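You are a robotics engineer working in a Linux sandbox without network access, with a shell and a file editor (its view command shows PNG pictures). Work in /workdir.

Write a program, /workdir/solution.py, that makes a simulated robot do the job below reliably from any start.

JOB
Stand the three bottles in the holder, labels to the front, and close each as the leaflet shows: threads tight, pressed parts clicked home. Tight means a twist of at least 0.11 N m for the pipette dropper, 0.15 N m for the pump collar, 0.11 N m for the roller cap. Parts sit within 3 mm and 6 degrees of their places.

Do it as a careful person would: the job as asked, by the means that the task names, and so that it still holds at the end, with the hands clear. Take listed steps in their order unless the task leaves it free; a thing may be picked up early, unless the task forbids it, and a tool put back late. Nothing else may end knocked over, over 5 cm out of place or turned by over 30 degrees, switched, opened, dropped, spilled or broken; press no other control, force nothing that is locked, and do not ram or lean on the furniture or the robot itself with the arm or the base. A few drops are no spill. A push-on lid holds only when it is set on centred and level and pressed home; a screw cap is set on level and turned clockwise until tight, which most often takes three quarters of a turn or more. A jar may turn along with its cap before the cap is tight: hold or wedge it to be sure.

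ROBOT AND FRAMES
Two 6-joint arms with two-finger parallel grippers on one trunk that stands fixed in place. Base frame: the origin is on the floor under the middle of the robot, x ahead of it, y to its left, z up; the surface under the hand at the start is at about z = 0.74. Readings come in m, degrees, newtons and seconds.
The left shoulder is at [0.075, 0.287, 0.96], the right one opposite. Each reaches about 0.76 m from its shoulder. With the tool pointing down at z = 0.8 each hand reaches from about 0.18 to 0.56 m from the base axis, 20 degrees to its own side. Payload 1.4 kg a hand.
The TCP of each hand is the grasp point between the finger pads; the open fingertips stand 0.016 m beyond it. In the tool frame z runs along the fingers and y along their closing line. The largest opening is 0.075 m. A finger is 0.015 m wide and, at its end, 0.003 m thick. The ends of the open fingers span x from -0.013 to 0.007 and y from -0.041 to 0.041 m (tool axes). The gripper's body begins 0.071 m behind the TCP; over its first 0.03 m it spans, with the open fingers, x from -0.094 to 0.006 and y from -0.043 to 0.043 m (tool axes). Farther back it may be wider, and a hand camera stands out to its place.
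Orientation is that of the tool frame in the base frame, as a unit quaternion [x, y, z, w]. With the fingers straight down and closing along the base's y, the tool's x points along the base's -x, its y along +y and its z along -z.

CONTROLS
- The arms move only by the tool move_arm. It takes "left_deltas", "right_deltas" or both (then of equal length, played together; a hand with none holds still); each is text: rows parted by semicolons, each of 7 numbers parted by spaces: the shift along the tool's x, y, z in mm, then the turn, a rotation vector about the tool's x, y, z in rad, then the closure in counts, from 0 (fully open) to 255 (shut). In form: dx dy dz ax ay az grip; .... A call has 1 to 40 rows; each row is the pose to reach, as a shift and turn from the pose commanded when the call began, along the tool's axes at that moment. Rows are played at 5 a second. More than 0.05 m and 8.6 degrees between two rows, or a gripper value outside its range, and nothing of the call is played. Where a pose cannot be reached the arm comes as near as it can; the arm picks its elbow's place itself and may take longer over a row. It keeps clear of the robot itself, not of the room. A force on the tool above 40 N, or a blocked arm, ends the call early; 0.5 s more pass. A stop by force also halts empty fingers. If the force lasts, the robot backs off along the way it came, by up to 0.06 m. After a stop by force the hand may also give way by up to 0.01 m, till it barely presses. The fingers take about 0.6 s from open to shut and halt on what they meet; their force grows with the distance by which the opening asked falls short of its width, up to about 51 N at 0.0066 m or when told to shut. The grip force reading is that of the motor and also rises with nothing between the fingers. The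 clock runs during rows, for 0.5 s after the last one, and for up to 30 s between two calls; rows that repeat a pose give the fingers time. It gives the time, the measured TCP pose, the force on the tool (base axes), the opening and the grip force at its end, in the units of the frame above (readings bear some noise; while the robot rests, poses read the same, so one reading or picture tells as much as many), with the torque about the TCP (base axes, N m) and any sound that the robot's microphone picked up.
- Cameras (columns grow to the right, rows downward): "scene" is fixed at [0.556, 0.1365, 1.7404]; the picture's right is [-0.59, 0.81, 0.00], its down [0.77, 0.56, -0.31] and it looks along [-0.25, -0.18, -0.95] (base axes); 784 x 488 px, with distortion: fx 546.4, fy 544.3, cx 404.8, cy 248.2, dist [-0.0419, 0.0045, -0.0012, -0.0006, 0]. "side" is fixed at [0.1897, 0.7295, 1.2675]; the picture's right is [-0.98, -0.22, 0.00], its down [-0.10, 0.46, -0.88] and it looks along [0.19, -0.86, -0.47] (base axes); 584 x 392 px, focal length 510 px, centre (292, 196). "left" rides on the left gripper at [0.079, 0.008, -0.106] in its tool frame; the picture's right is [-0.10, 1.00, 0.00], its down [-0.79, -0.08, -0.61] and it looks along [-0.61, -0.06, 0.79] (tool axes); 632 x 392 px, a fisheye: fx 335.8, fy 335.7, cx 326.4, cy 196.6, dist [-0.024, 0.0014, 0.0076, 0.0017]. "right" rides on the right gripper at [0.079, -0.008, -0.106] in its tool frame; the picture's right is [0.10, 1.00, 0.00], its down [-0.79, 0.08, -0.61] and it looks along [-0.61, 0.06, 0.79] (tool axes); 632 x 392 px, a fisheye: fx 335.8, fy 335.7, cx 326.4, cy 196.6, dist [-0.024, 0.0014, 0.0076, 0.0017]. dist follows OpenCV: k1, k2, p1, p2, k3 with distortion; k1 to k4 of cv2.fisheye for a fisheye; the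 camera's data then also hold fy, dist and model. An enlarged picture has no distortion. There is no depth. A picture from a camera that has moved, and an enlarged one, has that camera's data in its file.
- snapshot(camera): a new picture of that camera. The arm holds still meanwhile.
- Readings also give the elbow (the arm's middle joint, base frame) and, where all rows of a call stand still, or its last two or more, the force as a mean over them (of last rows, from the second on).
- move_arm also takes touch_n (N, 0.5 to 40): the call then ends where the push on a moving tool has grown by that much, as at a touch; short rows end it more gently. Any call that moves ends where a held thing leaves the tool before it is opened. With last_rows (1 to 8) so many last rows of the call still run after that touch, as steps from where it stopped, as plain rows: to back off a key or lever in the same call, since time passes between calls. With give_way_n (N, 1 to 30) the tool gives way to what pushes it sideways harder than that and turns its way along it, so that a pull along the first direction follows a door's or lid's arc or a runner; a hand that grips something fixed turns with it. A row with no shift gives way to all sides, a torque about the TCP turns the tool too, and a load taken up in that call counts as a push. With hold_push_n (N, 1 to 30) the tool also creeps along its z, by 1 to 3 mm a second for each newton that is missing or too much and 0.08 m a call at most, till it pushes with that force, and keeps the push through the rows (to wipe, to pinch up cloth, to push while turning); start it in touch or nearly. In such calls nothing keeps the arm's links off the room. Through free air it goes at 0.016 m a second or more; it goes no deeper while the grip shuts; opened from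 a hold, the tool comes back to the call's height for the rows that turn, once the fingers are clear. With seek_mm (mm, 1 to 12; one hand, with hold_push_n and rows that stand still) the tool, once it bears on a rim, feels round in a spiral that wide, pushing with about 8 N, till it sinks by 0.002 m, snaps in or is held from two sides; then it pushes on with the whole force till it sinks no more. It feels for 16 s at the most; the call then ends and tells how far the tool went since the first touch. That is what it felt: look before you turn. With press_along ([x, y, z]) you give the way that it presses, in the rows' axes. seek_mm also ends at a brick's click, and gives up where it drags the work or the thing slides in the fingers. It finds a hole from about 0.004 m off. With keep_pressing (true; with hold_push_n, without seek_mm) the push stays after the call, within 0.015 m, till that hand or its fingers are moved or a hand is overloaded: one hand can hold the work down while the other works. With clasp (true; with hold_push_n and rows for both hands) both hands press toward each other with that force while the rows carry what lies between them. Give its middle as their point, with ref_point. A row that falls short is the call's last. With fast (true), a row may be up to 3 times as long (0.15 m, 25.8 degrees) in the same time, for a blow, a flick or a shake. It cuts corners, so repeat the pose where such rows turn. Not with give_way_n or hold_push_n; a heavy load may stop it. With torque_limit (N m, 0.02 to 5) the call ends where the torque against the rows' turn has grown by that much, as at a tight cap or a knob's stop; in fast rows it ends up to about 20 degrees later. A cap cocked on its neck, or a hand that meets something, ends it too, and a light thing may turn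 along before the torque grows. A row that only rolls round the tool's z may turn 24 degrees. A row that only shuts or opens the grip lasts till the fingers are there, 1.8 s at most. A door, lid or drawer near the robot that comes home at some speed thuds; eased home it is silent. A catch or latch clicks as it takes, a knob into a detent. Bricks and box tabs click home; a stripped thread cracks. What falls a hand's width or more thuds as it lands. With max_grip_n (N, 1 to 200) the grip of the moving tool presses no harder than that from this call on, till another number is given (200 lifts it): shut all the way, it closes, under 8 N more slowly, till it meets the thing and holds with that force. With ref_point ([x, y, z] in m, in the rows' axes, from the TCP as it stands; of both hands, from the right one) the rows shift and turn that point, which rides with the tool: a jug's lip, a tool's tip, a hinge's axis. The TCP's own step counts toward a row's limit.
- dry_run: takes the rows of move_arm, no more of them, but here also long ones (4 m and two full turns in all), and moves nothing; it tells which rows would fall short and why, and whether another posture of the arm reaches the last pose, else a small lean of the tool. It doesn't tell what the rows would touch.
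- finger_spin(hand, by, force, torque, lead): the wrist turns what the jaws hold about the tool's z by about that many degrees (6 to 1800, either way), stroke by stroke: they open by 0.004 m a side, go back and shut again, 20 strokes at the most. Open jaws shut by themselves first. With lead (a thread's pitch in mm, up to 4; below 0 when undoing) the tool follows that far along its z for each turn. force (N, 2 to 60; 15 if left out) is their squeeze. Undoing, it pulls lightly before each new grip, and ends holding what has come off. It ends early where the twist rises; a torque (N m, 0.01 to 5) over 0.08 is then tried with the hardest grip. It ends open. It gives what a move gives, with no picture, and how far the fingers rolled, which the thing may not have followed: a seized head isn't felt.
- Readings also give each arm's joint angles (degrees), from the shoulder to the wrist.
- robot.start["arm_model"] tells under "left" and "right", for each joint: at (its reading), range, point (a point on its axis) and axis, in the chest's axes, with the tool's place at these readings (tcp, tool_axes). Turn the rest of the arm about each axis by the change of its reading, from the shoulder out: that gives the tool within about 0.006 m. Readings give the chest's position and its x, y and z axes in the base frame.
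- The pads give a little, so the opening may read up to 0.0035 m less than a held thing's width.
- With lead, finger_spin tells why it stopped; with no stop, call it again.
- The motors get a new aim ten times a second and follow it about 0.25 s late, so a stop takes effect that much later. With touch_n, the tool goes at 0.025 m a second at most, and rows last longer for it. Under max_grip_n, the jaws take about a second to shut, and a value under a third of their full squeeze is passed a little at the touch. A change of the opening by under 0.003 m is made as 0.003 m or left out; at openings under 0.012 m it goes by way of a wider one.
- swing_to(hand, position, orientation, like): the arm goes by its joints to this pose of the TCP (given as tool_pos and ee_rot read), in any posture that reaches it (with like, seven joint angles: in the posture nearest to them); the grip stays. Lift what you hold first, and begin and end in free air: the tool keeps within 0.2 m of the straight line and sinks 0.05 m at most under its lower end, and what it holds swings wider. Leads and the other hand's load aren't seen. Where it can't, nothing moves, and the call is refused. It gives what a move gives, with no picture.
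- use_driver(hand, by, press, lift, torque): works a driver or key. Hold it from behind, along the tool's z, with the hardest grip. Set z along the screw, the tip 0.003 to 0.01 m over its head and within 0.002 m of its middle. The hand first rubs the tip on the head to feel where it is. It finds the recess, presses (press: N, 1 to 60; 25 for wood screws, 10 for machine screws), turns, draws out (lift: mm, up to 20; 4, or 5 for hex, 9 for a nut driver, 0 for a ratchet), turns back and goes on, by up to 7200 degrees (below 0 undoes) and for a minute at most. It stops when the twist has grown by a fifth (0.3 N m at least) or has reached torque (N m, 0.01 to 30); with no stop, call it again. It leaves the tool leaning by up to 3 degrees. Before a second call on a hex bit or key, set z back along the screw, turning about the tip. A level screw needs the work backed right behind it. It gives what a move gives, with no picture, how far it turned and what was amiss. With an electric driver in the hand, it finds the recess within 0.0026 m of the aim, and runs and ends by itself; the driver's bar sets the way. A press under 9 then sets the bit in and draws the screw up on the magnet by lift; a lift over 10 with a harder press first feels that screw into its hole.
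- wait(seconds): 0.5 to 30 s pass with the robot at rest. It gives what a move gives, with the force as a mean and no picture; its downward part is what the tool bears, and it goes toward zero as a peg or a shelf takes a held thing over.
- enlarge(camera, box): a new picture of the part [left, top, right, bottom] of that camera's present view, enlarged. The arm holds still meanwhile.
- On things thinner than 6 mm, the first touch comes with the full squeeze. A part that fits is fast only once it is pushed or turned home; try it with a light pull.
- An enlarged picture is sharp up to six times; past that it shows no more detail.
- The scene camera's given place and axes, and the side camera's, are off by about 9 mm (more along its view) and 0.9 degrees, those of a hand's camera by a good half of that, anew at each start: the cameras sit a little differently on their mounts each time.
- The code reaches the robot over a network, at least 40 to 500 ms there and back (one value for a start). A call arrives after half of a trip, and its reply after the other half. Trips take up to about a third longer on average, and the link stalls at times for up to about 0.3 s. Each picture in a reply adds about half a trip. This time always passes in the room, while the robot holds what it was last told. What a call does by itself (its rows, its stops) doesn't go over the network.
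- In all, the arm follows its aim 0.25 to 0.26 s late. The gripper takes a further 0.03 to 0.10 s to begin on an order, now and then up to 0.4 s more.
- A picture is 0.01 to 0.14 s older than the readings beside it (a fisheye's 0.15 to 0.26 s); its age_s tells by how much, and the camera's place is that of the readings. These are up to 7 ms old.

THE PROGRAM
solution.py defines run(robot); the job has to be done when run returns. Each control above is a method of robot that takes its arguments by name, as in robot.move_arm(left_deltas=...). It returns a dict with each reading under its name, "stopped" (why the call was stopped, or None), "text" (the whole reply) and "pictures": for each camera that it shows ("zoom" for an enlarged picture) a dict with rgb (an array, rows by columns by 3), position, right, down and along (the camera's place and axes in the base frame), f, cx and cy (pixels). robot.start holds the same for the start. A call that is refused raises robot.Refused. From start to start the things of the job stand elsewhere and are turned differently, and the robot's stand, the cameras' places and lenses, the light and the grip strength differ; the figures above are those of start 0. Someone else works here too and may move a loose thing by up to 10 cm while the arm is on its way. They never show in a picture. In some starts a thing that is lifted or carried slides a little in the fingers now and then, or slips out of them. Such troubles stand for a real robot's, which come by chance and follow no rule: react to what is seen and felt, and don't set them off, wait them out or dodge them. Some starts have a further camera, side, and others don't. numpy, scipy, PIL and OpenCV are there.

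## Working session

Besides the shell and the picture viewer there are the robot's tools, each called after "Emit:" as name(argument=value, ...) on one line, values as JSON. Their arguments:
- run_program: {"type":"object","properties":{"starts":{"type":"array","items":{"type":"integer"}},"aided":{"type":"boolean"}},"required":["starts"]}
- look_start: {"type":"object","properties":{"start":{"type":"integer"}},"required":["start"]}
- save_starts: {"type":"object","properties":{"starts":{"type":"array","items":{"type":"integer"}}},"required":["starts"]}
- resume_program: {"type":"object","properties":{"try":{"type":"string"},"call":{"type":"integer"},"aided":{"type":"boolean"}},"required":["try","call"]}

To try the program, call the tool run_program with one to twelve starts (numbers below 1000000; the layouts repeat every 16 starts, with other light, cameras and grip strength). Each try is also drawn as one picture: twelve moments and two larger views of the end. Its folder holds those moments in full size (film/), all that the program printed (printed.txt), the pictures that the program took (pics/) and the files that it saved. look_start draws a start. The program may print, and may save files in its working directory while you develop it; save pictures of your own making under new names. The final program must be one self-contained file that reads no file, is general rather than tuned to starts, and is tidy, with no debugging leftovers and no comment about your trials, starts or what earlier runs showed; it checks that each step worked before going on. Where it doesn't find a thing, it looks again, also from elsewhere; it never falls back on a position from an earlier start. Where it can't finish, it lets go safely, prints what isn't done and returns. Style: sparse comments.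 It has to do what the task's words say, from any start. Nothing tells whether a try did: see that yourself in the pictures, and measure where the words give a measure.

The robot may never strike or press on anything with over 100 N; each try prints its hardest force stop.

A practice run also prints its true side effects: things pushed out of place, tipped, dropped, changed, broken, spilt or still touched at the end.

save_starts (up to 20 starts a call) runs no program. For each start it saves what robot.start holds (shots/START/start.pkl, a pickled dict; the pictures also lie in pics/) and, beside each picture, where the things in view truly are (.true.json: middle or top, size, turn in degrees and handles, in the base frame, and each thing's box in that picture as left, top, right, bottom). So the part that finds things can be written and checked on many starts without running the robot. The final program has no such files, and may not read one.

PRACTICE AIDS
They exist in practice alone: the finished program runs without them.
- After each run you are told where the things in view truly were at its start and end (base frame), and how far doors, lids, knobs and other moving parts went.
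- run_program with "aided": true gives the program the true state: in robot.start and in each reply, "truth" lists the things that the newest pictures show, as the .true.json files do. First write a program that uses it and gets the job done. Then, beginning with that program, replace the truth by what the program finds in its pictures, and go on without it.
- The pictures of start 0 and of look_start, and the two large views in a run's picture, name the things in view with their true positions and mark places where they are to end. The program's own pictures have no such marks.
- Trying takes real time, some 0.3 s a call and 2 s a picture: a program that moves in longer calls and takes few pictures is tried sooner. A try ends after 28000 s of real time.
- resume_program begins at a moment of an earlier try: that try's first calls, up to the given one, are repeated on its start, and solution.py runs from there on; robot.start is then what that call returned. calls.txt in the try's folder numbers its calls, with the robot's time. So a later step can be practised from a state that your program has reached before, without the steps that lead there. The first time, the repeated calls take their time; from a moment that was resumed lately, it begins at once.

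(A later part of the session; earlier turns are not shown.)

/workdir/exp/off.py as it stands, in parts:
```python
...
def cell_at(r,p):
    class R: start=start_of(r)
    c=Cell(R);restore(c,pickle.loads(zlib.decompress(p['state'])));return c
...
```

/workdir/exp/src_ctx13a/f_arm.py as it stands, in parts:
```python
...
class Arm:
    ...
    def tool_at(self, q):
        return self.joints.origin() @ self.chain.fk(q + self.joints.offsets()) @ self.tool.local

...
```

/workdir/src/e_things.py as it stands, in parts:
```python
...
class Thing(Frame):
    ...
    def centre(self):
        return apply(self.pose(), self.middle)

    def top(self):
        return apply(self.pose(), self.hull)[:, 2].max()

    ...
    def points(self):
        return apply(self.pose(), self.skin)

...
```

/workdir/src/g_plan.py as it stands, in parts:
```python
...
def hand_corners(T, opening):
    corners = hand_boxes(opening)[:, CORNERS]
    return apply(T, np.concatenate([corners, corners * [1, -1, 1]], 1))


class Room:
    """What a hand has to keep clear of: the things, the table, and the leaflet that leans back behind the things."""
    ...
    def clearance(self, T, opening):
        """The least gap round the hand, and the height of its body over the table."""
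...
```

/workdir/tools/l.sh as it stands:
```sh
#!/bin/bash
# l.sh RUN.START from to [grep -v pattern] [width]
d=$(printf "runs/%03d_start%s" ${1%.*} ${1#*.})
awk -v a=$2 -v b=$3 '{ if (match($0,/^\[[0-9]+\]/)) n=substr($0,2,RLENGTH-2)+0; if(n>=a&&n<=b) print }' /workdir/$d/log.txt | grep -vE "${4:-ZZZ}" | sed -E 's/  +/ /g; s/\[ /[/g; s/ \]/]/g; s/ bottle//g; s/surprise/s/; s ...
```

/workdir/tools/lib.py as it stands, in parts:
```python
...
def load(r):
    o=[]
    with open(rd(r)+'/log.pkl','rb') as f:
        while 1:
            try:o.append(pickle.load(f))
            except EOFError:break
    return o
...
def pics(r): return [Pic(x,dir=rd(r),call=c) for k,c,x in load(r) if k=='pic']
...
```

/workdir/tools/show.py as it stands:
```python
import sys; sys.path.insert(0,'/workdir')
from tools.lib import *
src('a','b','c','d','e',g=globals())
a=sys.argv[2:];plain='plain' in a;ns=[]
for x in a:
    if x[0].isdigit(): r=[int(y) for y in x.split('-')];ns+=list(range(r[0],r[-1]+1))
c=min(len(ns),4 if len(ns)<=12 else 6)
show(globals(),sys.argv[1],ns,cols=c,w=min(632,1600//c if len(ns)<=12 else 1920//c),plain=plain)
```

```bash
cd /workdir; cat src/i_find.py
```

```text
# ---------------------------------------------------------------- finding

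# Colours as ranges of the logarithms of red over green, blue over green, and brightness over white.
PAINTS = {
    "light": ([-0.22, -0.3, -0.6], [0.22, 0.16, 2]),
    "grey": ([-0.2, -0.2, -1.25], [0.2, 0.2, 2]),
    "black": ([-0.3, -0.4, -9], [0.4, 0.3, -0.7]),
    "brown": ([0.35, -9, -9], [9, -0.17, -0.1]),
    "green": ([-9, -9, -9], [0.0, -0.22, 2]),
    "blue": ([-9, 0.45, -9], [0.1, 9, 2]),
    "sky": ([-9, 0.16, -9], [-0.14, 0.56, 2]),
    "gold": ([0.08, -9, -0.9], [0.42, -0.4, 2]),
}


def patch(x, y, z, half_x, half_y):
    return Box([x - half_x, y - half_y, z], [x + half_x, y + half_y, z]).skin()[::2]


def core(name, low=-99, high=99):
    P = SHAPES[name].skin() * [0.75, 0.75, 1]
    return P[(P[:, 2] >= low) & (P[:, 2] <= high)]


# The colours that tell each thing, with points that show them; the first one leads the search.
COLOURS = {
    "rack": [("sky", patch(0, 0, RACK_TOP, 22, 12))],
    "white tray": [("light", patch(0, 0, 0, 75, 100))],
    "holder": [(paint, patch(k * POCKET_PITCH, 0, 24.5, 4, 4)) for paint, k in (("green", 0), ("brown", -1), ("blue", 1))],
    "brown bottle": [("brown", core("brown bottle", 55))],
    "green bottle": [("green", core("green bottle", 55))],
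    "blue bottle": [("blue", core("blue bottle", 55))],
    "dropper": [("gold", core("dropper", 55, 69)), ("black", core("dropper", 78))],
    "cap": [("black", core("cap"))],
    "collar": [("grey", core("collar"))],
    "button": [("black", core("button"))],
    "ball": [("light", core("ball"))],
    "wiper": [("light", core("wiper"))],
    "pump": [("light", core("pump", 0))],
    "cover": [("grey", core("cover"))],
}
FALLEN_COLOURS = {name: [(name.split()[0], core(name, high=24))] for name in BOTTLES}
# Things that neither colour nor size tells from other things; they need a closer fit.
PLAIN = ("collar", "button", "ball", "wiper", "pump", "white tray", "grey tray")
TRAY_LOADS = {"white tray": (*BOTTLES, "cap", "cover"),
              "grey tray": ("rack", "dropper", "pump", "collar", "button", "ball", "wiper")}
# Places that the rack offers: its two holes, and its tray on either side.
ON_RACK = {
    "pump": [pose([x, 0, RACK_TOP]) for x in (-36, 36)],
    "dropper": [pose([x, 0, RACK_TOP - 53.2]) for x in (-36, 36)],
    "grey tray": [pose([0, y, 0]) for y in (-72, 72)],
}
# Tilts in degrees at which things are looked for. A bottle that has fallen may also lean on something.
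UPRIGHT, LYING, LEANING = (0,), (90,), (108, 72, 126, 54, 28)


def paint_map(view, paint):
    if paint not in view.maps:
        dullest = view.soft.min(2)
        white = np.median(view.soft[dullest >= np.percentile(dullest, 80)], 0)
        x = np.log((view.soft + 4) / (white + 4))
        tones = np.dstack([x[..., 0] - x[..., 1], x[..., 2] - x[..., 1], x.max(2)])
        low, high = PAINTS[paint]
        view.maps[paint] = np.clip(0.5 + np.minimum(tones - low, high - tones).min(2) / 0.16, 0, 1).astype(np.float32)
    return view.maps[paint]


def paint_share(view, paint, points):
    uv = view.project(points)
    return float(view.sample(paint_map(view, paint), uv).mean())


def colour_fit(view, colours, T):
    return np.prod([min(1.0, paint_share(view, paint, apply(T, P)) / 0.55) for paint, P in colours])


def rests(name, tilt):
    """The poses in which a thing may rest on the level zero with its axis so tilted, at every turn that looks different."""
    solid = SHAPES[name]
    hull, radius = solid.hull(), bounds(solid)[1]
    if tilt:
        R = rot([0, {("wiper", 90): 71, ("pump", 90): 82}.get((name, tilt), tilt) * DEG, 0])
        resting = pose([0, 0, -(hull @ R[2]).min()], R)
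        sweep, step = 2 * np.pi, min(20 * DEG, 4.5 / radius)
    else:
        resting = np.eye(4)
        sweep = 0.1 if isinstance(solid, Lathe) else np.pi / 2 if "bottle" in name else 2 * np.pi if name == "holder" else np.pi
        step = min(15 * DEG, 7.0 / radius)
    return [pose(R=rot_z(a)) @ resting for a in np.linspace(0, sweep, int(np.ceil(sweep / step)), endpoint=False)]


def likely_places(view, camera, name, tilt, most):
    """Slides the thing's outline over the parts of the picture that have its colour; the best poses in the room."""
    colours = FALLEN_COLOURS[name] if name in BOTTLES and tilt > 45 else COLOURS[name]
    solid, (paint, points), poses, level = SHAPES[name], colours[0], rests(name, tilt), FIXTURES.get(name, TABLE + 2)
    key, radius, hull = points.mean(0), bounds(solid)[1], solid.hull()
    height = apply(poses[0], key)[2]
    pixel = (camera[2, 3] - level - height) / view.f * 1.1
    shrink = int(np.clip(round(radius / 45 / pixel), 1, 4))
    view, pixel = view.reduced(shrink), pixel * shrink
    blur = max(3, int(np.ptp(points, axis=0)[:2].min() / pixel))
    fits = cv2.blur(paint_map(view, paint), (blur, blur)) > 0.35
    fits &= cv2.blur(view.edge_maps(1).max(0), (int(2 * radius / pixel),) * 2) > 0.2
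    uv = np.argwhere(fits[::2, ::2])[:, ::-1] * 2
    places = view.on_level(camera, uv, level + height)
    near = np.linalg.norm(places - camera[:3, 3], axis=1) < 620
    tiles = (uv[near] // (110 if shrink < 3 else 55)) @ [1, 100]
    back, found = inv(camera), []
    for tile in np.unique(tiles):
        here = places[near][tiles == tile]
        for rest in poses:
            T = shifted(rest, here.mean(0) - apply(rest, key))
            score = view.match(solid, back @ T, (here - here.mean(0)) @ back[:3, :3].T, 1, most=60, whole=True)
            T = shifted(T, here[score.argmax()] - here.mean(0))
            found.append((score.max() * colour_fit(view, colours, back @ T), T))
    best = []
    for score, T in sorted(found, key=lambda pair: -pair[0]):
        apart = [np.abs(apply(T, hull) - apply(B, hull)).max() for B in best]
        if score > 0.2 and len(best) < most and min(apart, default=np.inf) > 4 + radius / 4:
            best.append(T)
    return best


def suppose(cell, arm, thing, T):
    """Takes the thing to be where a picture suggests; T rests on the middle level between table and tray."""
    centre, fixture = apply(T, thing.middle), thing.name in FIXTURES
    level = FIXTURES.get(thing.name, TRAY_FLOOR if cell.in_tray(centre) else TABLE + 1)
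    T = raised(T, level - FIXTURES.get(thing.name, TABLE + 2))
    if fixture or (stands(T) and cell.in_tray(centre, 12)):
        cov = doubt(60, 0.2, 0.15, 5) if fixture else doubt(60, 0.4, 1.5, 8)
    else:
        cov = doubt(60, 2, 2, 8) if stands(T) else doubt(60, 5, 9, 7)
    thing.put(cell.belief.room, T, about(T, centre, cov))
    seen, H, _ = cell.belief.relative(arm.camera, thing)
    across = np.linalg.svd(apply(seen, thing.middle)[None])[2][1:]
    H = across @ seen[:3, :3] @ adjoint(pose(-thing.middle))[:3] @ H
    cell.belief.assume(H, np.zeros(2), [1 + thing.radius / 40] * 2)


def place_guess(cell, arm, thing, parent, T):
    thing.forget_label()
    if parent is None:
        suppose(cell, arm, thing, T)
    elif parent.name == "rack":
        thing.put(parent, T, doubt(1.2, 0.3, 1 * (thing.name not in FIXTURES), 0.3))
    else:
        thing.put(parent, T, doubt(0.7, 2.5, 1.5, 2) if T[2, 2] == 1 else doubt(2, 3, 5, 2))


def overlaps(cell, thing):
    P = apply(thing.pose(), thing.skin * [0.7, 0.7, 1])
    others = [t for t in cell.known() if thing not in (t, t.parent)]
    return any(t.solid.inside(apply(inv(t.pose()), P)).mean() > 0.15 for t in others if thing.parent is cell.belief.room)


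def lacks_neck(cell, arm, view, bottle, T):
    """A bottle's outline hardly tells its ends apart, but the colour where the neck should be does."""
    P = apply(T, core(bottle.name, SHOULDER + 3))
    P = P[~view.hidden(P, [(BOTTLE_BODY, T), *cell.blockers(arm, bottle)])]
    return len(P) > 10 and paint_share(view, COLOURS[bottle.name][0][0], P) < 0.35


def test_guess(cell, arm, view, thing, parent, T):
    """How well the picture bears a guess out, all round the outline and over enough of it, and the sighting."""
    place_guess(cell, arm, thing, parent, T)
    sighting = None if overlaps(cell, thing) else cell.sight(view, arm, thing)
    if not sighting or not sighting.support:
        return 0.0, None
    fit, plain = sighting.fit, thing.name in PLAIN and parent is not cell.things["rack"]
    if not stands(T):
        plain = thing.name not in ("dropper", "pump")
    whole = len(view.visible_edges(thing.solid, fit.T, [(parent.solid, fit.T @ inv(T))] if parent else (), 4.0, True)[0])
    score = min(fit.support, fit.weakest + (0.2 if plain else 0.3)) * min(1.0, fit.count / max(whole, 1) / 0.65)
    if thing.name in BOTTLES and lacks_neck(cell, arm, view, thing, fit.T):
        score -= 0.2
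    if parent and parent.name in BOTTLES and colour_fit(view, COLOURS[thing.name], fit.T) < 0.4:
        score -= 0.2
    return score + 0.1 * (not plain), sighting


def guesses_for(cell, arm, view, thing, tilts):
    name, camera, guesses = thing.name, arm.camera.pose(), []
    rack, seat = cell.things["rack"], cell.seats.get(name)
    for tilt in tilts:
        if not tilt and name in ON_RACK:
            guesses += [(rack, T) for T in ON_RACK[name] if rack.known]
        elif name in BOTTLES or tilt not in LEANING:
            guesses += [(None, T) for T in likely_places(view, camera, name, tilt, 2 if tilt in LEANING else 4)]
    if seat and seat.base.known and thing.last_seen is not None:
        if colour_fit(view, COLOURS[name], inv(camera) @ seat.pose(seat.rest)) > 0.4:
            cocked = [turned(pose(seat.entry * UP), 14 * DEG * rot_z(a)[0], seat.lip * UP) for a in SPINS[::6]]
            guesses += [(seat.base, seat.local @ T) for T in [pose(seat.rest / 2 * UP), *cocked * (seat.entry < 30)]]
    return guesses


def confirmed(cell, arm, thing):
    """A part that has fallen over or is away from the work has to show alike from two sides: one view may mistake
    its ends, or take a picture on the leaflet for it."""
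    centre, axis, eye = thing.centre(), thing.pose()[:3, 2], arm.camera.place()
    twice = any(norm(centre - c) < 18 and axis @ a > 0.9 and norm(eye - e) > 80 for c, a, e in thing.glimpses)
    thing.glimpses.append((centre, axis, eye))
    fallen = thing.last_seen is not None and not stands(thing.pose())
    return twice or not (fallen or (len(cell.trays()) == 2 and cell.room().within(centre) < -10))


def cut_off(arm, view, centre, radius):
    P = apply(inv(arm.camera.pose()), centre)
    return not view.shows(view.project(P), 0.7 * radius * view.f / P[2])


def search(cell, arm, view, things, tilts, least):
    """Looks for things in a wide picture. A part counts as found once a close picture bears it out."""
    guesses = [(test_guess(cell, arm, view, thing, *guess)[0], thing.centre(), thing, *guess)
               for thing in things if not thing.known for guess in guesses_for(cell, arm, view, thing, tilts)]
    guesses = sorted((g for g in guesses if g[0] > least - 0.15), key=lambda g: -g[0])
    if guesses: dbg(' guesses', tilts, [(g[2].name, round(g[0], 2), np.round(g[1][:2]).tolist(), round(np.arccos(g[4][2, 2]) / DEG)) for g in guesses])  #D
    while guesses:
        promise, centre, thing, *_ = guesses[0]
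        near = [norm(g[1] - centre) < max(14, thing.radius * (g[2] is thing and len(tilts) > 1)) for g in guesses]
        rivals = [g[2:] for g, is_rival in zip(guesses, near) if is_rival]
        close = view if thing.name in FIXTURES else arm.picture(centre, 1.15 * thing.span)
        scores, sightings = zip(*[test_guess(cell, arm, close, *rival) for rival in rivals])
        dbg(' rivals', [(g[0].name, round(s, 2), round(np.arccos(g[2][2, 2]) / DEG)) for g, s in zip(rivals, scores)])  #D
        if max(scores) > least:
            thing, *guess = rivals[np.argmax(scores)]
            place_guess(cell, arm, thing, *guess)
            sightings[np.argmax(scores)].learn()
            thing.known = thing.name in FIXTURES or confirmed(cell, arm, thing)
            if thing.known and thing.name in BOTTLES and stands(thing.pose()):
                read_label(cell, arm, close, thing)
            dbg(' FOUND' if thing.known else ' GLIMPSED', thing.name, thing.centre(), thing.pose()[:3, 2], TRUTH(thing.name))  #D
        elif promise > least - 0.1 and thing.last_seen is not None and cut_off(arm, close, centre, thing.radius):
            if cell.room().within(centre) > -10 and all(norm(centre - c) > 30 for c, *_ in thing.glimpses):
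                thing.glimpses.append((centre, np.zeros(3), arm.camera.place()))
        guesses = [g for g, is_rival in zip(guesses, near) if not (is_rival or g[2].known)]


def read_label(cell, arm, view, bottle):
    """Rules out the bottle's faces that show no print, and turns its axes so that its front is one of the others."""
    area = np.array([[x, -17.6, z] for x in np.linspace(-10, 10, 21) for z in np.linspace(36, 52, 17)])
    seen, prints = inv(arm.camera.pose()) @ bottle.pose(), {}
    for face in sorted(bottle.faces):
        T = seen @ pose(R=rot_z(face * np.pi / 2))
        P = apply(T, area)
        shown = view.shows(view.project(P)) & ~view.hidden(P, cell.blockers(arm, bottle))
        pixels = T[:3, 1] @ unit(P.mean(0)) * view.f / norm(P.mean(0))
        if pixels > 0.6 and shown.mean() > 0.7:
            slope = view.sample(view.slope, view.project(P[shown])).mean() - 1.2 * view.grain
            prints[face] = slope * np.sqrt(pixels) / np.linalg.norm(view.sample(view.soft, view.project(P[shown])).mean(0))
    dbg('  label', bottle.name, {k: round(float(v), 3) for k, v in prints.items()})  #D
    faces = bottle.faces - {face for face, amount in prints.items() if amount < 0.007} or {0, 1, 2, 3}
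    if prints and max(prints.values()) > 0.022:
        faces = {max(prints, key=prints.get)}
    bottle.rename_axes(min(faces) * np.pi / 2 * UP)
    bottle.faces = {face - min(faces) for face in faces}


def lookout(cell, arm, target, turn=0.0, distance=380.0, slant=14 * DEG):
    """Takes the camera to a distance from the target, with the target slanted from the fingers' line."""
    options = []
    for lean in LEANS[5:10]:
        T = tool_pose([0, 0, 0], bearing(target - arm.chain.base) + turn, lean)
        T = shifted(T, target - apply(T, arm.mount[:3, 3] + distance * np.array([-np.sin(slant), 0, np.cos(slant)])))
        options.append((posture_cost(arm, cell.room(), T, arm.opening, 0) + (lean / (15 * DEG)) ** 2, T))
    cost, T = min(options, key=lambda option: option[0])
    if cost < 20:
        cell.make_way(arm)
        cell.travel(arm, arm.reach(T), WIDEST)
        cell.look_at_fingers(arm)
    return cost < 20


def in_plain_view(cell, arm, view, thing):
    P = apply(inv(arm.camera.pose()), thing.points()[::7])
    return (view.shows(view.project(P), 12) & ~view.hidden(P, cell.blockers(arm, thing))).mean() > 0.85


def look_over(cell, arm, place, wanted, least):
    """Checks what is known about a place, and looks for the wanted things there."""
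    dbg('LOOK', arm.side, place, [t.name for t in wanted if not t.known])  #D
    view = arm.picture(place, 380)
    for thing in cell.known():
        if thing.name in FIXTURES:
            cell.see(view, arm, thing)
        elif thing.loose() and norm(thing.centre() - place) < 140 and in_plain_view(cell, arm, view, thing):
            if not (cell.see(view, arm, thing, 0.4) or cell.look(arm, thing.centre(), 1.3 * thing.span, thing)[0]):
                thing.lose()
    fixtures = [t for t in cell.things.values() if t.name in FIXTURES and t in wanted]
    lost = [t for t in cell.things.values() if t.name not in FIXTURES and t.last_seen is not None]
    parts = [t for t in cell.things.values() if t in wanted and t not in fixtures + lost and not t.known]
    for thing in fixtures:
        search(cell, arm, view, [thing], UPRIGHT, least)
    search(cell, arm, view, [t for t in parts if t.name == "dropper"], LYING, least)
    search(cell, arm, view, parts, UPRIGHT, least)
    if sum(not t.known for t in parts) <= 3:
        search(cell, arm, view, [t for t in parts if t.name != "dropper"], LYING, least)
    search(cell, arm, view, lost, UPRIGHT + LYING + LEANING, least)
    if any(t.known for t in parts):
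        search(cell, arm, view, fixtures, UPRIGHT, least)


def table_places(near):
    places = [np.array([x, y, TABLE]) for x in (460, 300, 600) for y in range(-500, 501, 250)]
    return sorted(places, key=lambda place: norm(place - near))


def look_at_place(cell, place, turn, wanted, least=0.56, arms=None):
    for arm in arms or cell.arms[::1 if place[1] > -20 else -1]:
        if lookout(cell, arm, place, turn):
            return look_over(cell, arm, place, wanted, least)


def survey(cell):
    """Each arm looks at the holder and then at the tray on its side."""
    for arm in cell.arms:
        cell.park(arm)
        cell.look_at_fingers(arm)
    for y in (-140, 0):
        if not cell.holder.known:
            look_at_place(cell, np.array([460, y, TABLE]), 0, [cell.holder])
    find(cell, cell.holder)
    for arm, (name, load) in list(zip(cell.arms, TRAY_LOADS.items()))[::-1]:
        tray, parts = cell.things[name], [cell.things[part] for part in load]
        for turn in (0, 0.5, -0.5):
            if lookout(cell, arm, cell.holder.place(), turn) and all(cell.look(arm, cell.holder.place(), 380, cell.holder)):
                break
        place = cell.holder.place() + [-20, np.sign(arm.chain.base[1]) * 260, 0]
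        for turn in (0, 0, 0.8, -0.8):
            look_at_place(cell, place, turn, [tray, *parts], arms=[arm])
            seen = [thing.place()[:2] for thing in parts if thing.known]
            if len(seen) == len(parts) and tray.known:
                break
            if tray.known or seen:
                place = np.r_[tray.place()[:2] if tray.known else np.mean(seen, 0), TABLE]


def views_for(cell, thing):
    """Where to look for a thing: where it was last seen, from several sides, and then all over the table, less strictly."""
    homes = [t.place() for t in cell.trays() if thing.name in TRAY_LOADS[t.name]]
    near = thing.last_seen if thing.last_seen is not None else (homes + [np.array([460, 0, TABLE])])[0]
    views = [(near, turn, 0.56) for turn in (0, 0.9, -0.9)] + [(place, 0, 0.56) for place in table_places(near)[:5]]
    return views + [(near, turn, 0.48) for turn in (0.45, -0.45)] + [(place, 0.4, 0.5) for place in table_places(near)]


def look_for(cell, thing, views):
    for place, turn, least in views:
        before = len(thing.glimpses)
        if not thing.known:
            look_at_place(cell, place, turn, [thing], least)
        for other in (0.7, -0.7, 0) if len(thing.glimpses) > before else ():
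            if not thing.known and abs(other - turn) > 0.4:
                look_at_place(cell, np.r_[thing.glimpses[-1][0][:2], TABLE], other, [thing], least)
    thing.missed = False


def find(cell, thing):
    look_for(cell, thing, views_for(cell, thing))
    if not thing.known:
        raise Lost("the %s is nowhere to be seen" % thing.name)


def look_for_missed(cell):
    """What has just gone missing may be in a hand's way, so it is looked for at once."""
    for thing in cell.things.values():
        if thing.missed:
            look_for(cell, thing, views_for(cell, thing)[:3])


def find_label(cell, bottle):
    """Looks at the faces that may bear the label, from the handiest sides first, until one is left."""
    tried = []
    while len(bottle.faces) > 1:
        views = []
        for face, arm, aside in product(bottle.faces, cell.arms, (0, 0.6, -0.6, 1.0, -1.0)):
            heading = bearing(bottle.pose()[:3, 1]) + face * np.pi / 2 + aside
            turn = wrap(heading - bearing(bottle.place() - arm.chain.base))
            if all(arm is not other or abs(turn - before) > 0.3 for other, before in tried):
                views.append((abs(turn) + abs(aside) + (face > 0) + norm(bottle.place() - arm.chain.base) / 200, arm, turn))
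        if not views:
            return
        tried.append(min(views, key=lambda view: view[0])[1:])
        arm, turn = tried[-1]
        if lookout(cell, arm, bottle.centre(), turn, 240, 32 * DEG):
            view = arm.picture(bottle.centre(), 1.2 * bottle.span)
            if not cell.see(view, arm, bottle, 0.4):
                bottle.lose()
                raise Failed("the %s isn't where it was" % bottle.name)
            read_label(cell, arm, view, bottle)
```

```bash
cd /workdir; python3 tools/show.py 40.106 138 139 143 149 158 159 163 165
```

```text
(no output)
```

View /workdir/v/a.jpg

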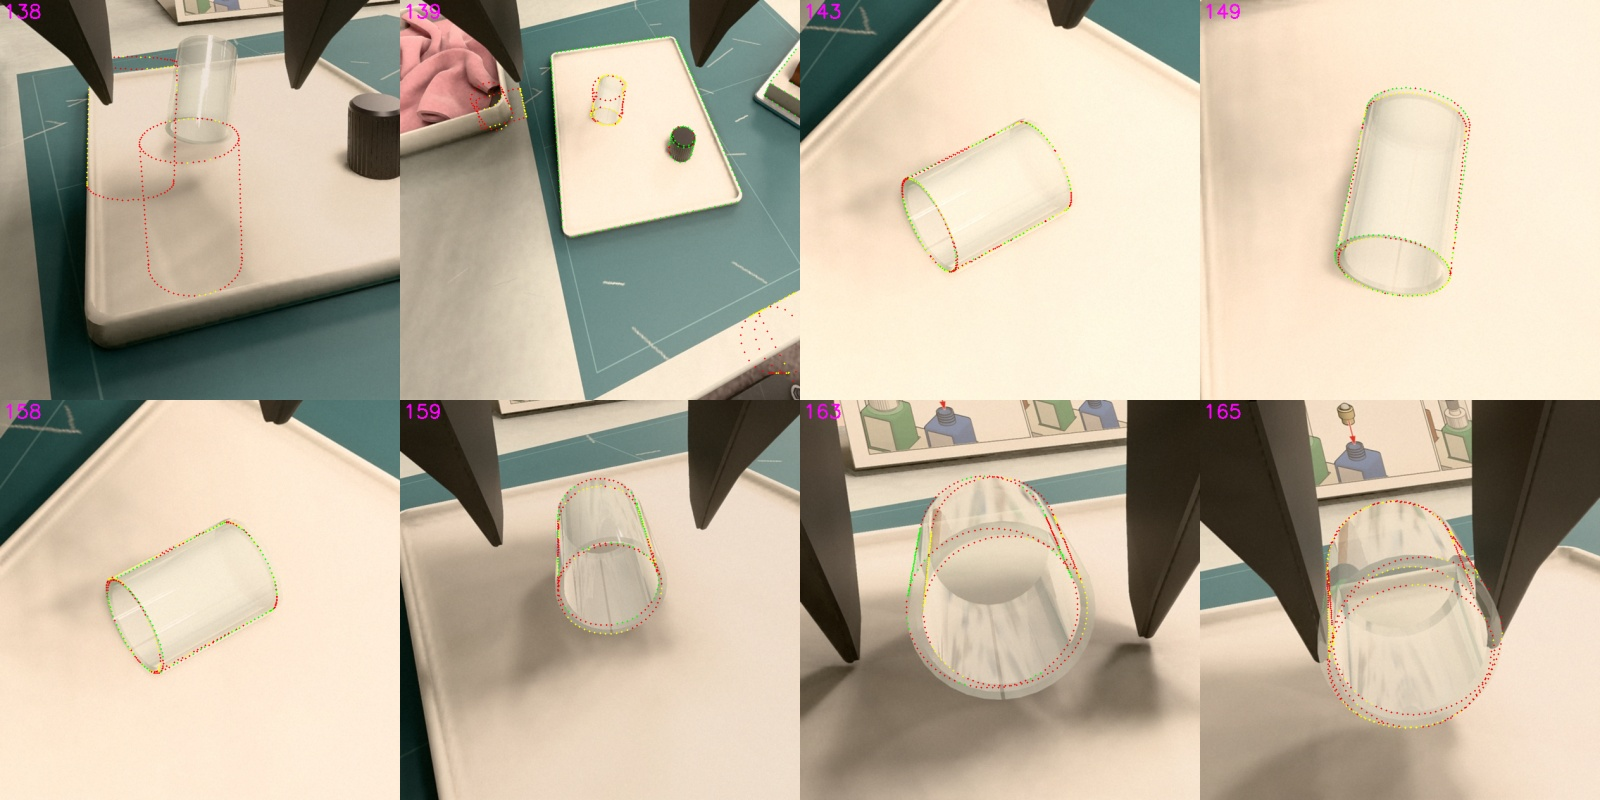

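```bash
cd /workdir; python3 tools/show.py 40.106 138 139 plain; sed -n '371,380p' runs/040_start106/calls.txt | cut -c1-200; bash tools/l.sh 40.106 370 379 ZZZ 200
```

```text
371 718.2 s move_arm
372 723.1 s move_arm
373 723.2 s enlarge
374 724.9 s wait
375 726.4 s move_arm
376 728.6 s move_arm
377 730.0 s move_arm
378 732.1 s move_arm
379 732.3 s enlarge
380 735.2 s enlarge
[370] pic 137 f 1575
[370] fit green sup 0.70 weak 0.06 n 99 s 2.4 [1.27 -4.26 0.75 -0.65 -0.22 -0.08]
[370] fit button sup 0.89 weak 0.81 n 321 s 2.1 [3.3 0.75 0.34 0.55 -0.93 0.01]
[370] left button [-0.09 4.48 89.4] [0.48 -0.75 91.58] <button [482 -115 843 857] y-63 t0>
[370] ===== cover t=713 real 970
[370] PLAN direct cover 3.043 here 0.021 there 0.016
[370] PLAN cover 3.043 left h 26 lean 40 spin 340 bank 0 via None
[373] pic 138 f 743
[373] NOT SEEN cover sup 0.13 weak 0.04 n 247 s 2.7 [-4.94 5.74 -3.71 0.91 0.74 0.47]
[373] TROUBLE the cover isn't where it should be
[377] ===== cover t=730 real 983
[378] LOOK left [444.38 188.39 740.] ['cover']
[379] pic 139 f 559
[379] fit holder sup 0.95 weak 0.87 n 48 s 1.5 [-3.29 -6.39 -1.96 -0.75 0.32 -0.]
[379] NOT SEEN rack
[379] fit white tray sup 0.99 weak 0.95 n 246 s 1.3 [-0.03 -1.14 -0.59 -0.07 -0.11 -0.16]
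[379] NOT SEEN grey tray
[379] fit cap sup 0.82 weak 0.65 n 82 s 0.8 [0.21 0.07 -0.24 0. 0.01 -0.01]
[379] guesses (0, 90, 108, 72, 126, 54, 28) [('cover', 0.59, [529.0, 153.0], 90), ('cover', 0.58, [529.0, 153.0], 90), ('cover', 0.46, [292.0, 116.0], 0)]
```

View /workdir/v/a.jpg

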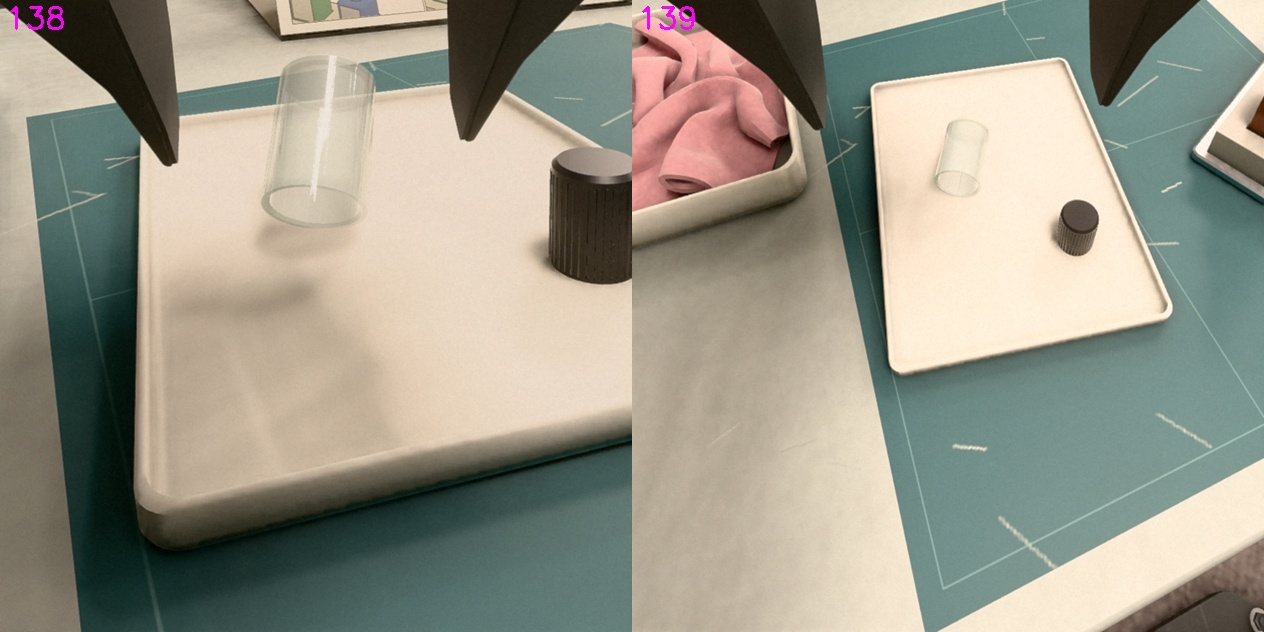

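```bash
cd /workdir; cat src/a_base.py | grep -n '#D' | cut -c1-260 | head -50; cat src/f_arm.py; cat exp/off.py
```

```text
11:import pickle, time, os  #D
19:DBG = dict(text=[], pics=[], reads=[], calls=0, npic=0, draw=[])  #D
20:def dbg(*a):  #D
21:    np.set_printoptions(precision=2, suppress=True, linewidth=200)  #D
22:    with open('log.txt', 'a') as f: print('[%d]' % DBG['calls'], *[('%.3f' % x if isinstance(x, (float, np.floating)) else x) for x in a], file=f)  #D
23:def dump(kind, x):  #D
24:    with open('log.pkl', 'ab') as f: pickle.dump((kind, DBG['calls'], x), f)  #D
# ---------------------------------------------------------------- the arms

# Half the width of each joint's dead band, and each joint's stiffness in N mm per radian.
FRICTION = np.array([0.35, 1.2, 1.0, 0.8, 0.6, 0.65]) * DEG
STIFFNESS = np.array([80.0, 80.0, 80.0, 10.0, 10.0, 10.0]) * 1000
LEAD = np.array([0.35, 1.45, 0.95, 1.0, 0.7, 0.65]) * DEG
SAG = np.array([0, 0.2, 0.2, 0, 0, 0]) * DEG
BOTTLE_WEIGHT = 0.9
SHOULDER_ONLY = np.eye(6)[1]
WRIST, WRIST_AND_SHOULDER, ALL_BUT_ENDS = [3, 4], [1, 3, 4], [1, 2, 3, 4]
WIDEST = 75.0


class Arm:
    """One arm. Its moves are lists of joint angles, as read; the belief says where those truly put the hand."""

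    def __init__(self, cell, side, start):
        self.cell, self.side = cell, side
        self.chain = Chain(start["arm_model"][side], np.array(start["chest position"]))
        self.lens = start["pictures"][side]
        self.joints = Joints(cell.belief, self.chain, self.angles(start))
        self.mount = inv(self.chain.fk(self.q)) @ camera_pose(self.lens)
        self.tool = Frame(cell.belief, self.joints, np.eye(4), doubt(0.5, 0.7, 0.3, 0.3))
        self.tool.size = Size(cell.belief, 0.004)
        self.camera = Frame(cell.belief, self.tool, self.mount, doubt(4.5, 6.5, 0.7, 0.7))
        self.width = start[side + "_width"] * 1000
        self.opening = WIDEST
        self.aim = None
        self.drift = np.zeros(6)
        self.grasp = None
        self.knows_fingers = False

    @property
    def q(self):
        return self.joints.q

    @property
    def held(self):
        return self.grasp and self.grasp.part

    def angles(self, reply):
        """The joint readings, sharpened by the tool's reading."""
        q = self.chain.joints(reply[self.side + "_joint angles"])
        T, J = self.chain.fk(q), self.chain.jacobian(q)
        R = Rotation.from_quat(reply[self.side + "_ee_rot"]).as_matrix()
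        off = np.r_[np.array(reply[self.side + "_tool_pos"]) * 1000 - T[:3, 3], rotvec(R @ T[:3, :3].T)]
        JW = J.T / np.repeat([0.07, 0.0008], 3) ** 2
        return q + np.linalg.solve(JW @ J + np.eye(6) / (0.035 * DEG) ** 2, JW @ off)

    def note(self, reply):
        self.joints.moved_to(self.angles(reply))
        self.width = reply[self.side + "_width"] * 1000
        self.squeeze = reply[self.side + "_finger_force"]  #D
        self.force = np.array(reply[self.side + "_force"], float)
        self.torque = np.array(reply[self.side + "_wrist_torque"], float)

    def solve(self, T):
        """The joint readings at which the tool is truly at T."""
        q = self.chain.ik(inv(self.joints.origin()) @ T @ inv(self.tool.local))
        return None if q is None else q - self.joints.offsets()

    def reach(self, T):
        q = self.solve(T)
        if q is None or self.chain.room(q) < -6 * DEG:
            raise Failed("the %s arm can't reach" % self.side)
        return q

    def tool_at(self, q):
        return self.joints.origin() @ self.chain.fk(q + self.joints.offsets()) @ self.tool.local

    def take_aim(self):
        """Rows count from the pose last commanded, which is unknown at the start and after a stop of either arm."""
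        T = self.chain.fk(self.q)
        self.aim = self.q
        with suppress(Failed):
            self.cell.call("swing_to", hand=self.side, position=list(T[:3, 3] / 1000),
                           orientation=list(Rotation.from_matrix(T[:3, :3]).as_quat()))

    def split(self, a, b, scale):
        """The way from one aim to the next, in steps that are short enough for a row each."""
        step = twist(inv(self.chain.fk(a)) @ self.chain.fk(b))
        n = int(max(norm(step[:3]) / 47, norm(step[3:]) / (8.2 * DEG)) / scale) + 1
        stops = np.linspace(a, b, n + 1)
        return [b] if n == 1 else [q for ends in zip(stops, stops[1:]) for q in self.split(*ends, scale)]

    def play(self, aims, openings=None, **options):
        """Sends the motors through the aims."""
        if self.aim is None:
            self.take_aim()
        rows, last = [], self.aim
        for q, opening in zip(aims, openings or [self.opening] * len(aims)):
            q = np.clip(q, self.chain.low + 0.2 * DEG, self.chain.high - 0.2 * DEG)
            rows += [(stop, opening) for stop in self.split(last, q, 3 if options.get("fast") else 1)]
            last = q
        for first in range(0, len(rows), 40):
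            back, text = inv(self.chain.fk(self.aim)), []
            for q, self.opening in rows[first:first + 40]:
                closure = round(255 * (1 - self.opening / WIDEST))
                text.append("%.3f %.3f %.3f %.6f %.6f %.6f %d" % (*twist(back @ self.chain.fk(q)), closure))
            reply = self.cell.call("move_arm", **{self.side + "_deltas": "; ".join(text)}, **options)
            self.aim = q
            dump('move', (self.side, np.array([r[0] for r in rows[first:first + 40]]), self.q, self.force, self.torque, self.width, options, reply['stopped']))  #D
            if reply["stopped"] or "out of reach" in reply["text"]:
                for arm in self.cell.arms:
                    arm.aim = None
                raise Failed("the %s arm was stopped: %s" % (self.side, reply["stopped"] or "out of reach"))

    def aim_for(self, q, push=0.0):
        """The aim that holds the joints at q, with what the hand carries, and makes the tool push down so."""
        weight = BOTTLE_WEIGHT if self.held and self.held.name in BOTTLES else 0.0
        return q - SAG + self.chain.jacobian(q)[2] * (weight - push) / STIFFNESS

    def led(self, path, push=0.0):
        """Aims that run ahead of each moving joint by its friction."""
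        at, aim, aims = self.q, self.q, []
        for q in path:
            moves = np.abs(q - at) > 0.15 * DEG
            aim = np.where(moves, q + LEAD * np.sign(q - at), aim)
            at = np.where(moves, q, at)
            aims.append(self.aim_for(aim, push))
        return aims

    def follow(self, path):
        aims, self.drift = self.led(path), np.zeros(6)
        if aims:
            self.play(aims + aims[-1:])

    def settle(self, q, joints):
        """Rocks some joints about q less and less, so that they stop amid their dead bands; the others stay."""
        rocked = np.isin(np.arange(6), joints)
        rocking = rocked * FRICTION * [0, 1, -1, -1, 1, 0]
        sizes = np.linspace(3.2, 1.05, 14) if joints == WRIST else np.linspace(3.8, 1.3, 20)
        middle = self.aim_for(np.where(rocked, q, self.q)) - self.drift
        self.play([middle + size * (-1) ** i * rocking for i, size in enumerate([*sizes, 0, 0])], fast=True)
        self.joints.forget(1.0, np.array([0, 1, 1, 0, 0, 1]), 0.4)
        shaken = rocked if joints == WRIST else np.isin(np.arange(6), ALL_BUT_ENDS)
        self.drift += 0.5 * np.clip(self.q - q, -0.7 * DEG, 0.7 * DEG) * shaken
        dbg('  settle', joints, (self.q - q) / DEG)  #D

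    def nudged(self, point, target, free):
        """Joint angles that bring a point of the tool to the target, or to its height, by some joints only."""
        q = self.q.copy()
        for _ in range(4):
            at = apply(self.tool_at(q), point)
            J = np.array([apply(self.tool_at(q + 1e-4 * np.eye(6)[j]), point) - at for j in free]).T / 1e-4
            q[free] += np.linalg.lstsq(J[-len(free):], (target - at)[-len(free):], rcond=0.02)[0]
        return q

    def steps(self, a, b, step):
        """Joint angles evenly between two postures."""
        x = twist(inv(self.chain.fk(a)) @ self.chain.fk(b))
        n = int(max(norm(x[:3]) / step, norm(x[3:]) / (7.5 * DEG)) + 0.9)
        return [a + (b - a) * (i + 1) / n for i in range(n)]

    def line(self, T, step=12.0):
        """Joint angles along the straight way to T."""
        A = self.tool.pose()
        x = twist(inv(A) @ T)
        n = int(max(norm(x[:3]) / step, norm(x[3:]) / (6 * DEG))) + 1
        return [self.reach(between(A, T, (i + 1) / n)) for i in range(n)]

    def picture(self, point, span):
        """An enlarged picture that is about span wide at the point."""
        x, y, z = apply(inv(self.camera.pose()), point)
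        size = np.array(self.lens["rgb"].shape[1::-1])
        angle = np.arctan2(np.hypot(x, y), z)
        bent = angle * (1 + np.polyval([*self.lens["dist"][::-1], 0], angle ** 2))
        middle = self.lens["f"] * bent * unit([x, y]) + [self.lens["cx"], self.lens["cy"]]
        share = np.clip(2 * self.lens["f"] * np.arctan(span / 2 / norm([x, y, z])) / size[0], 1 / 6, 0.75)
        half = size * share / 2
        middle = np.clip(middle, [half[0], 8], size - [half[0], 8])
        half[1] = min(half[1], middle[1], size[1] - middle[1])
        box = [int(v) for v in (*(middle - half), *(middle + half))]
        for _ in range(2):
            picture = self.cell.call("enlarge", camera=self.side, box=box)["pictures"]["zoom"]
            if norm((camera_pose(picture) - self.chain.fk(self.q) @ self.mount)[:3, 3]) < 2.2:
                break
            dbg('  STILL MOVING', (camera_pose(picture) - self.chain.fk(self.q) @ self.mount)[:3, 3])  #D
            self.cell.call("wait", seconds=0.5)
        return as_view(picture)
import sys; sys.path.insert(0,'/workdir')
from tools.lib import *
import os,json,time
SRC=sorted(glob.glob('/workdir/src/*.py'))
for f in SRC: exec(compile(open(f).read(),f,'exec'),globals())
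exec(open('/workdir/exp/dev.py').read().split("def MARK")[0])
out=[]
def dbg(*a): out.append(' '.join('%.2f'%x if isinstance(x,(float,np.floating)) else str(x) for x in a))
def dump(*a): pass
def MARK(*a): pass
RUNS=['16','17.0','17.3','17.20','17.5','17.23','17.8','17.28','17.9','17.26']
def start_of(r):
    s=[x for k,c,x in load(r) if k=='start'][0]
    for p in s['pictures'].values(): p['rgb']=np.zeros((392,632,3),np.uint8)
    return s
def cell_at(r,p):
    class R: start=start_of(r)
    c=Cell(R);restore(c,pickle.loads(zlib.decompress(p['state'])));return c
def view_of(p,arm):
    return as_view(dict(p,rgb=p['rgb']))
```

```bash
cd /workdir; cat exp/dev.py | cut -c1-220 | head -70; cat > exp/t1.py <<'E'
from off import *
np.set_printoptions(precision=1,suppress=True,linewidth=200)
L=load('40.106')
print(set(k for k,c,x in L))
P=pics('40.106')
print(type(P), list(P[138].keys()) if isinstance(P,dict) else P[0].keys())
E
cd exp; python3 t1.py
```

```text
import base64, zlib, traceback
NAMES={'capping holder':'holder','dropper show bottle':'brown bottle','spray show bottle':'green bottle','roller show bottle':'blue bottle','spray pump':'pump','neck wiper':'wiper','pipette dropper':'dropper','pump colla
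DBG['truth']={}
def TRUTH(n):
    t=DBG['truth'].get(n)
    return '' if t is None else '<%s %s y%d t%d>'%(n[:6],np.round(np.r_[t['centre'][:2],t['foot_top_z']]*1000).astype(int),t['yaw'],t['tilt'])
def truepose(t):
    n=NAMES[t['name']];c=np.array(t['centre'])*1000;R=rot_z(t['yaw']*DEG)
    if n=='holder': return pose([*c[:2],740],R)@pose([0,2,0])
    if n=='rack': return pose([*c[:2],744],R)@pose([0,72,0])
    if n=='white tray': return pose([*c[:2],744],R)
    if n=='dropper' and t['tilt']>30: return pose(c,rot_z((t['yaw']-90)*DEG)@rot([0,t['tilt']*DEG,0]))@pose([0,0,-49.5])
    return pose([*c[:2],808 if n=='pump' else 744],R)
def from_truth(cell):
    for n,t in DBG['truth'].items():
        th=cell.things[n];th.known=True;th.faces={0};th.put(cell.belief.room,truepose(t),doubt(1.5,.1,.1,.7) if n!='dropper' else doubt(2,2,3,0))
SKIP=('belief','cell','robot','solid','skin','hull','at','things','arms','frames','seats','holder')
def _enc(cell,v):
    if isinstance(v,list) and v and isinstance(v[0],Grasp): return []
    if isinstance(v,(Frame,Size)): return('@f',cell.belief.frames.index(v))
    if isinstance(v,Arm): return('@a',cell.arms.index(v))
    if isinstance(v,Grasp): return('#g',cell.arms.index(v.arm),v.part.name,HOLDS[v.part.name].index(v.hold),v.spin,v.lean)
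    return v
def _dec(cell,v):
    if isinstance(v,tuple) and len(v)==2 and isinstance(v[0],str) and v[0][0]=='@': return (cell.belief.frames if v[0]=='@f' else cell.arms)[v[1]]
    if isinstance(v,tuple) and len(v)==6 and v[0]=='#g': return Grasp(cell.arms[v[1]],cell.things[v[2]],HOLDS[v[2]][v[3]],v[4],v[5])
    return v
def state(cell):
    def d(o):
        o=dict(vars(o))
        if 'chain' in o: o['chain']=vars(o['chain'])
        if 'lens' in o: o['lens']={k:v for k,v in o['lens'].items() if k!='rgb'}
        return {k:_enc(cell,v) for k,v in o.items() if k not in SKIP}
    return dict(objs=[d(o) for o in[cell]+cell.arms+cell.belief.frames],cov=cell.belief.cov)
def restore(cell,S):
    fr=cell.belief.frames
    if len(S['objs'])<len(fr)+3:
        k=fr.index(cell.things['white tray']);new=fr[k:k+4];del fr[k:k+4];fr+=new;at=0
        for f in fr: n=f.at.stop-f.at.start;f.at=slice(at,at+n);at+=n
        cell.belief.cov[-14:]=cell.belief.cov[:,-14:]=0;cell.belief.cov[-1,-1]=cell.belief.cov[-8,-8]=4e-4
    for o,d in zip([cell]+cell.arms+cell.belief.frames,S['objs']):
        for k,v in d.items():
            if k=='chain': c=Chain.__new__(Chain);vars(c).update(v);v=c
            if k=='lens': v=dict(v,rgb=np.zeros((392,632,3),np.uint8))
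            if k!='held': setattr(o,k,_dec(cell,v))
    n=len(S['cov']);cell.belief.cov[:n,:n]=S['cov']
def MARK(tag):
    dbg('=====',tag,'t=%.0f'%DBG.get('clock',0),'real %.0f'%(time.time()-DBG['t0']));dump('mark',(tag,zlib.compress(pickle.dumps(state(DBG['cell'])))))
_call=Cell.call
def _logged(self,name,**k):
    DBG['calls']+=1;r=_call(self,name,**k);DBG['cell']=self
    if r.get('clock') is not None: DBG['clock']=r['clock']
    for t in r.get('truth') or[]:
        if t['name'] in NAMES: DBG['truth'][NAMES[t['name']]]=t
    extra=[l for l in r['text'].split('\n') if l and not l.startswith(('clock','left_','right_','chest','left joints','right joints','truth','stops so far'))]
    if name not in('enlarge','snapshot') and(extra or r['stopped']): dbg('  TEXT',str(extra)[:400])
    return r
Cell.call=_logged
def _flush():
    if DBG.get('pic') is not None:
        P=DBG['pic'];P['fits']=[(_name(s),T,g,[(_name(b),B) for b,B in bl]) for s,T,g,bl in DBG['draw']];dump('pic',P)
    DBG['pic']=None;DBG['draw']=[]
def _name(s):
    return('F',s.width/1.02,s.margin) if isinstance(s,Fingers) else([n for n in SHAPES if SHAPES[n] is s or LABELLED.get(n) is s]+['?'])[0]
_view=as_view
def as_view(p):
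    v=_view(p);_flush();DBG['npic']+=1;cv2.imwrite('p%03d.jpg'%DBG['npic'],np.asarray(p['rgb'])[:,:,::-1],[1,97,cv2.IMWRITE_JPEG_SAMPLING_FACTOR,cv2.IMWRITE_JPEG_SAMPLING_FACTOR_444])
    DBG['pic']=dict({k:v for k,v in p.items() if k!='rgb'},n=DBG['npic'],at=DBG['calls'],truth=dict(DBG['truth']),state=zlib.compress(pickle.dumps(state(DBG['cell']))) if DBG.get('keep') else None);dbg(' pic',DBG['npic']
    return v
def begin(robot):
{'move', 'pic', 'start', 'mark'}
<class 'list'> dict_keys(['position', 'right', 'down', 'along', 'f', 'cx', 'cy', 'age_s', 'n', 'at', 'truth', 'state', 'fits', 'dir', 'call'])
```

```bash
cd /workdir; cat > exp/t1.py <<'E'
from off import *
np.set_printoptions(precision=1,suppress=True,linewidth=200)
r='40.106'
L=load(r)
P={p['n']:p for p in pics(r)}
for n in (137,138,139): print(n,P[n]['truth'].get('cover'))
c=cell_at(r,P[137]);cv=c.things['cover'];print('belief',cv.centre(),cv.top())
tree=cKDTree(cv.points())
for k,call,x in L:
    if k=='move' and 371<=call<=372:
        arm=c.arms[x[0]=='right'];print(call,x[0],x[3])
        if x[0]=='left':
            for q in x[1]:
                T=arm.tool_at(q);H=hand_corners(T,59)
                room=Room([cv])
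                print(T[:3,3],'low',H[...,2].min().round(),'gap',round(room.clearance(T,59)[0],1))
            print('end',arm.tool_at(x[2])[:3,3])
E
cd exp; python3 t1.py
```

```text
137 {'name': 'spray cover', 'centre': [0.437, 0.196, 0.767], 'size': [0.033, 0.033, 0.047], 'yaw': -100.0, 'tilt': 0, 'foot_top_z': [0.744, 0.791]}
138 {'name': 'spray cover', 'centre': [0.521, 0.16, 0.761], 'size': [0.033, 0.033, 0.047], 'yaw': -120.0, 'tilt': 90, 'foot_top_z': [0.742, 0.779]}
139 {'name': 'spray cover', 'centre': [0.521, 0.16, 0.761], 'size': [0.033, 0.033, 0.047], 'yaw': -120.0, 'tilt': 90, 'foot_top_z': [0.742, 0.779]}
belief [444.4 188.4 767.4] 790.9376549978268
371 right [ 4.8 -2.7  4.4]
372 left [1.  0.2 3.5]
[ 505.   550.6 1203.2] low 1090.0 gap 20.0
[ 513.5  537.8 1180.1] low 1072.0 gap 20.0
[ 524.4  512.1 1155.4] low 1054.0 gap 20.0
[ 533.5  482.9 1131. ] low 1036.0 gap 20.0
[ 538.8  455.6 1106.9] low 1019.0 gap 20.0
[ 541.4  427.8 1083.2] low 1003.0 gap 20.0
[ 541.2  400.  1060. ] low 987.0 gap 20.0
[ 538.2  372.4 1037.3] low 972.0 gap 20.0
[ 532.5  345.4 1015.2] low 958.0 gap 20.0
[524.1 318.5 993.7] low 945.0 gap 20.0
[513.2 293.2 973. ] low 933.0 gap 20.0
[499.9 269.3 953. ] low 922.0 gap 20.0
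[484.4 246.4 933.9] low 911.0 gap 20.0
[466.8 225.8 915.7] low 900.0 gap 20.0
[447.4 207.1 898.4] low 882.0 gap 20.0
[426.2 190.  882. ] low 866.0 gap 20.0
[435.1 187.7 866.6] low 850.0 gap 20.0
[435.2 187.8 847.7] low 831.0 gap 20.0
[433.9 188.2 829.2] low 813.0 gap 20.0
[431.3 189.1 811.3] low 795.0 gap 10.7
[431.3 189.1 811.3] low 795.0 gap 10.7
end [433.9 190.1 817.7]
```

```bash
cd /workdir; ls runs/040_start106/film; grep -n '=====\|TROUBLE' runs/040_start106/log.txt | cut -c1-100 | head -14; cat > exp/t1.py <<'E'
from off import *
r='40.106';last=None
for p in pics(r):
    t=p['truth'].get('cover')
    if t and t!=last: print(p['n'],p['at'],t['centre'],t['tilt'])
    last=t
E
cd exp; python3 t1.py | head; cd ..; python3 - <<'E'
from PIL import Image
import glob
fs=sorted(glob.glob('/workdir/runs/040_start106/film/*'))[:8]
ims=[Image.open(f).convert('RGB') for f in fs];print(ims[0].size)
W=Image.new('RGB',(1800,1200))
for i,m in enumerate(ims[:6]): W.paste(m.resize((600,int(600*m.size[1]/m.size[0]))),((i%3)*600,(i//3)*450))
W.crop((0,0,1800,900)).save('/workdir/v/a.jpg',quality=88)
E
```

```text
00_0s.png
01_41s.png
02_96s.png
03_141s.png
04_205s.png
05_290s.png
06_455s.png
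07_628s.png
08_782s.png
09_918s.png
10_1138s.png
11_1310s.png
1:[0] ===== survey t=0 real 0
115:[36] ===== work t=66 real 170
116:[36] ===== brown bottle t=66 real 170
135:[46] ===== held brown bottle t=86 real 190
141:[49] ===== over brown bottle t=90 real 198
167:[64] ===== green bottle t=121 real 235
181:[73] ===== held green bottle t=142 real 255
188:[78] ===== over green bottle t=149 real 267
220:[97] ===== blue bottle t=192 real 330
239:[108] ===== held blue bottle t=221 real 363
246:[115] ===== blue bottle t=232 real 377
267:[127] ===== held blue bottle t=264 real 405
273:[130] ===== over blue bottle t=269 real 415
304:[146] ===== wiper t=296 real 449
1 3 [0.437, 0.196, 0.767] 0
138 373 [0.521, 0.16, 0.761] 90
165 426 [0.523, 0.16, 0.776] 90
166 429 [0.52, 0.101, 0.795] 91
167 434 [0.511, 0.098, 0.76] 90
171 447 [0.513, 0.098, 0.774] 92
172 449 [0.481, -0.117, 0.898] 178
173 450 [0.481, -0.117, 0.899] 178
174 453 [0.485, -0.117, 0.881] 177
175 455 [0.485, -0.117, 0.881] 176
(640, 400)
```

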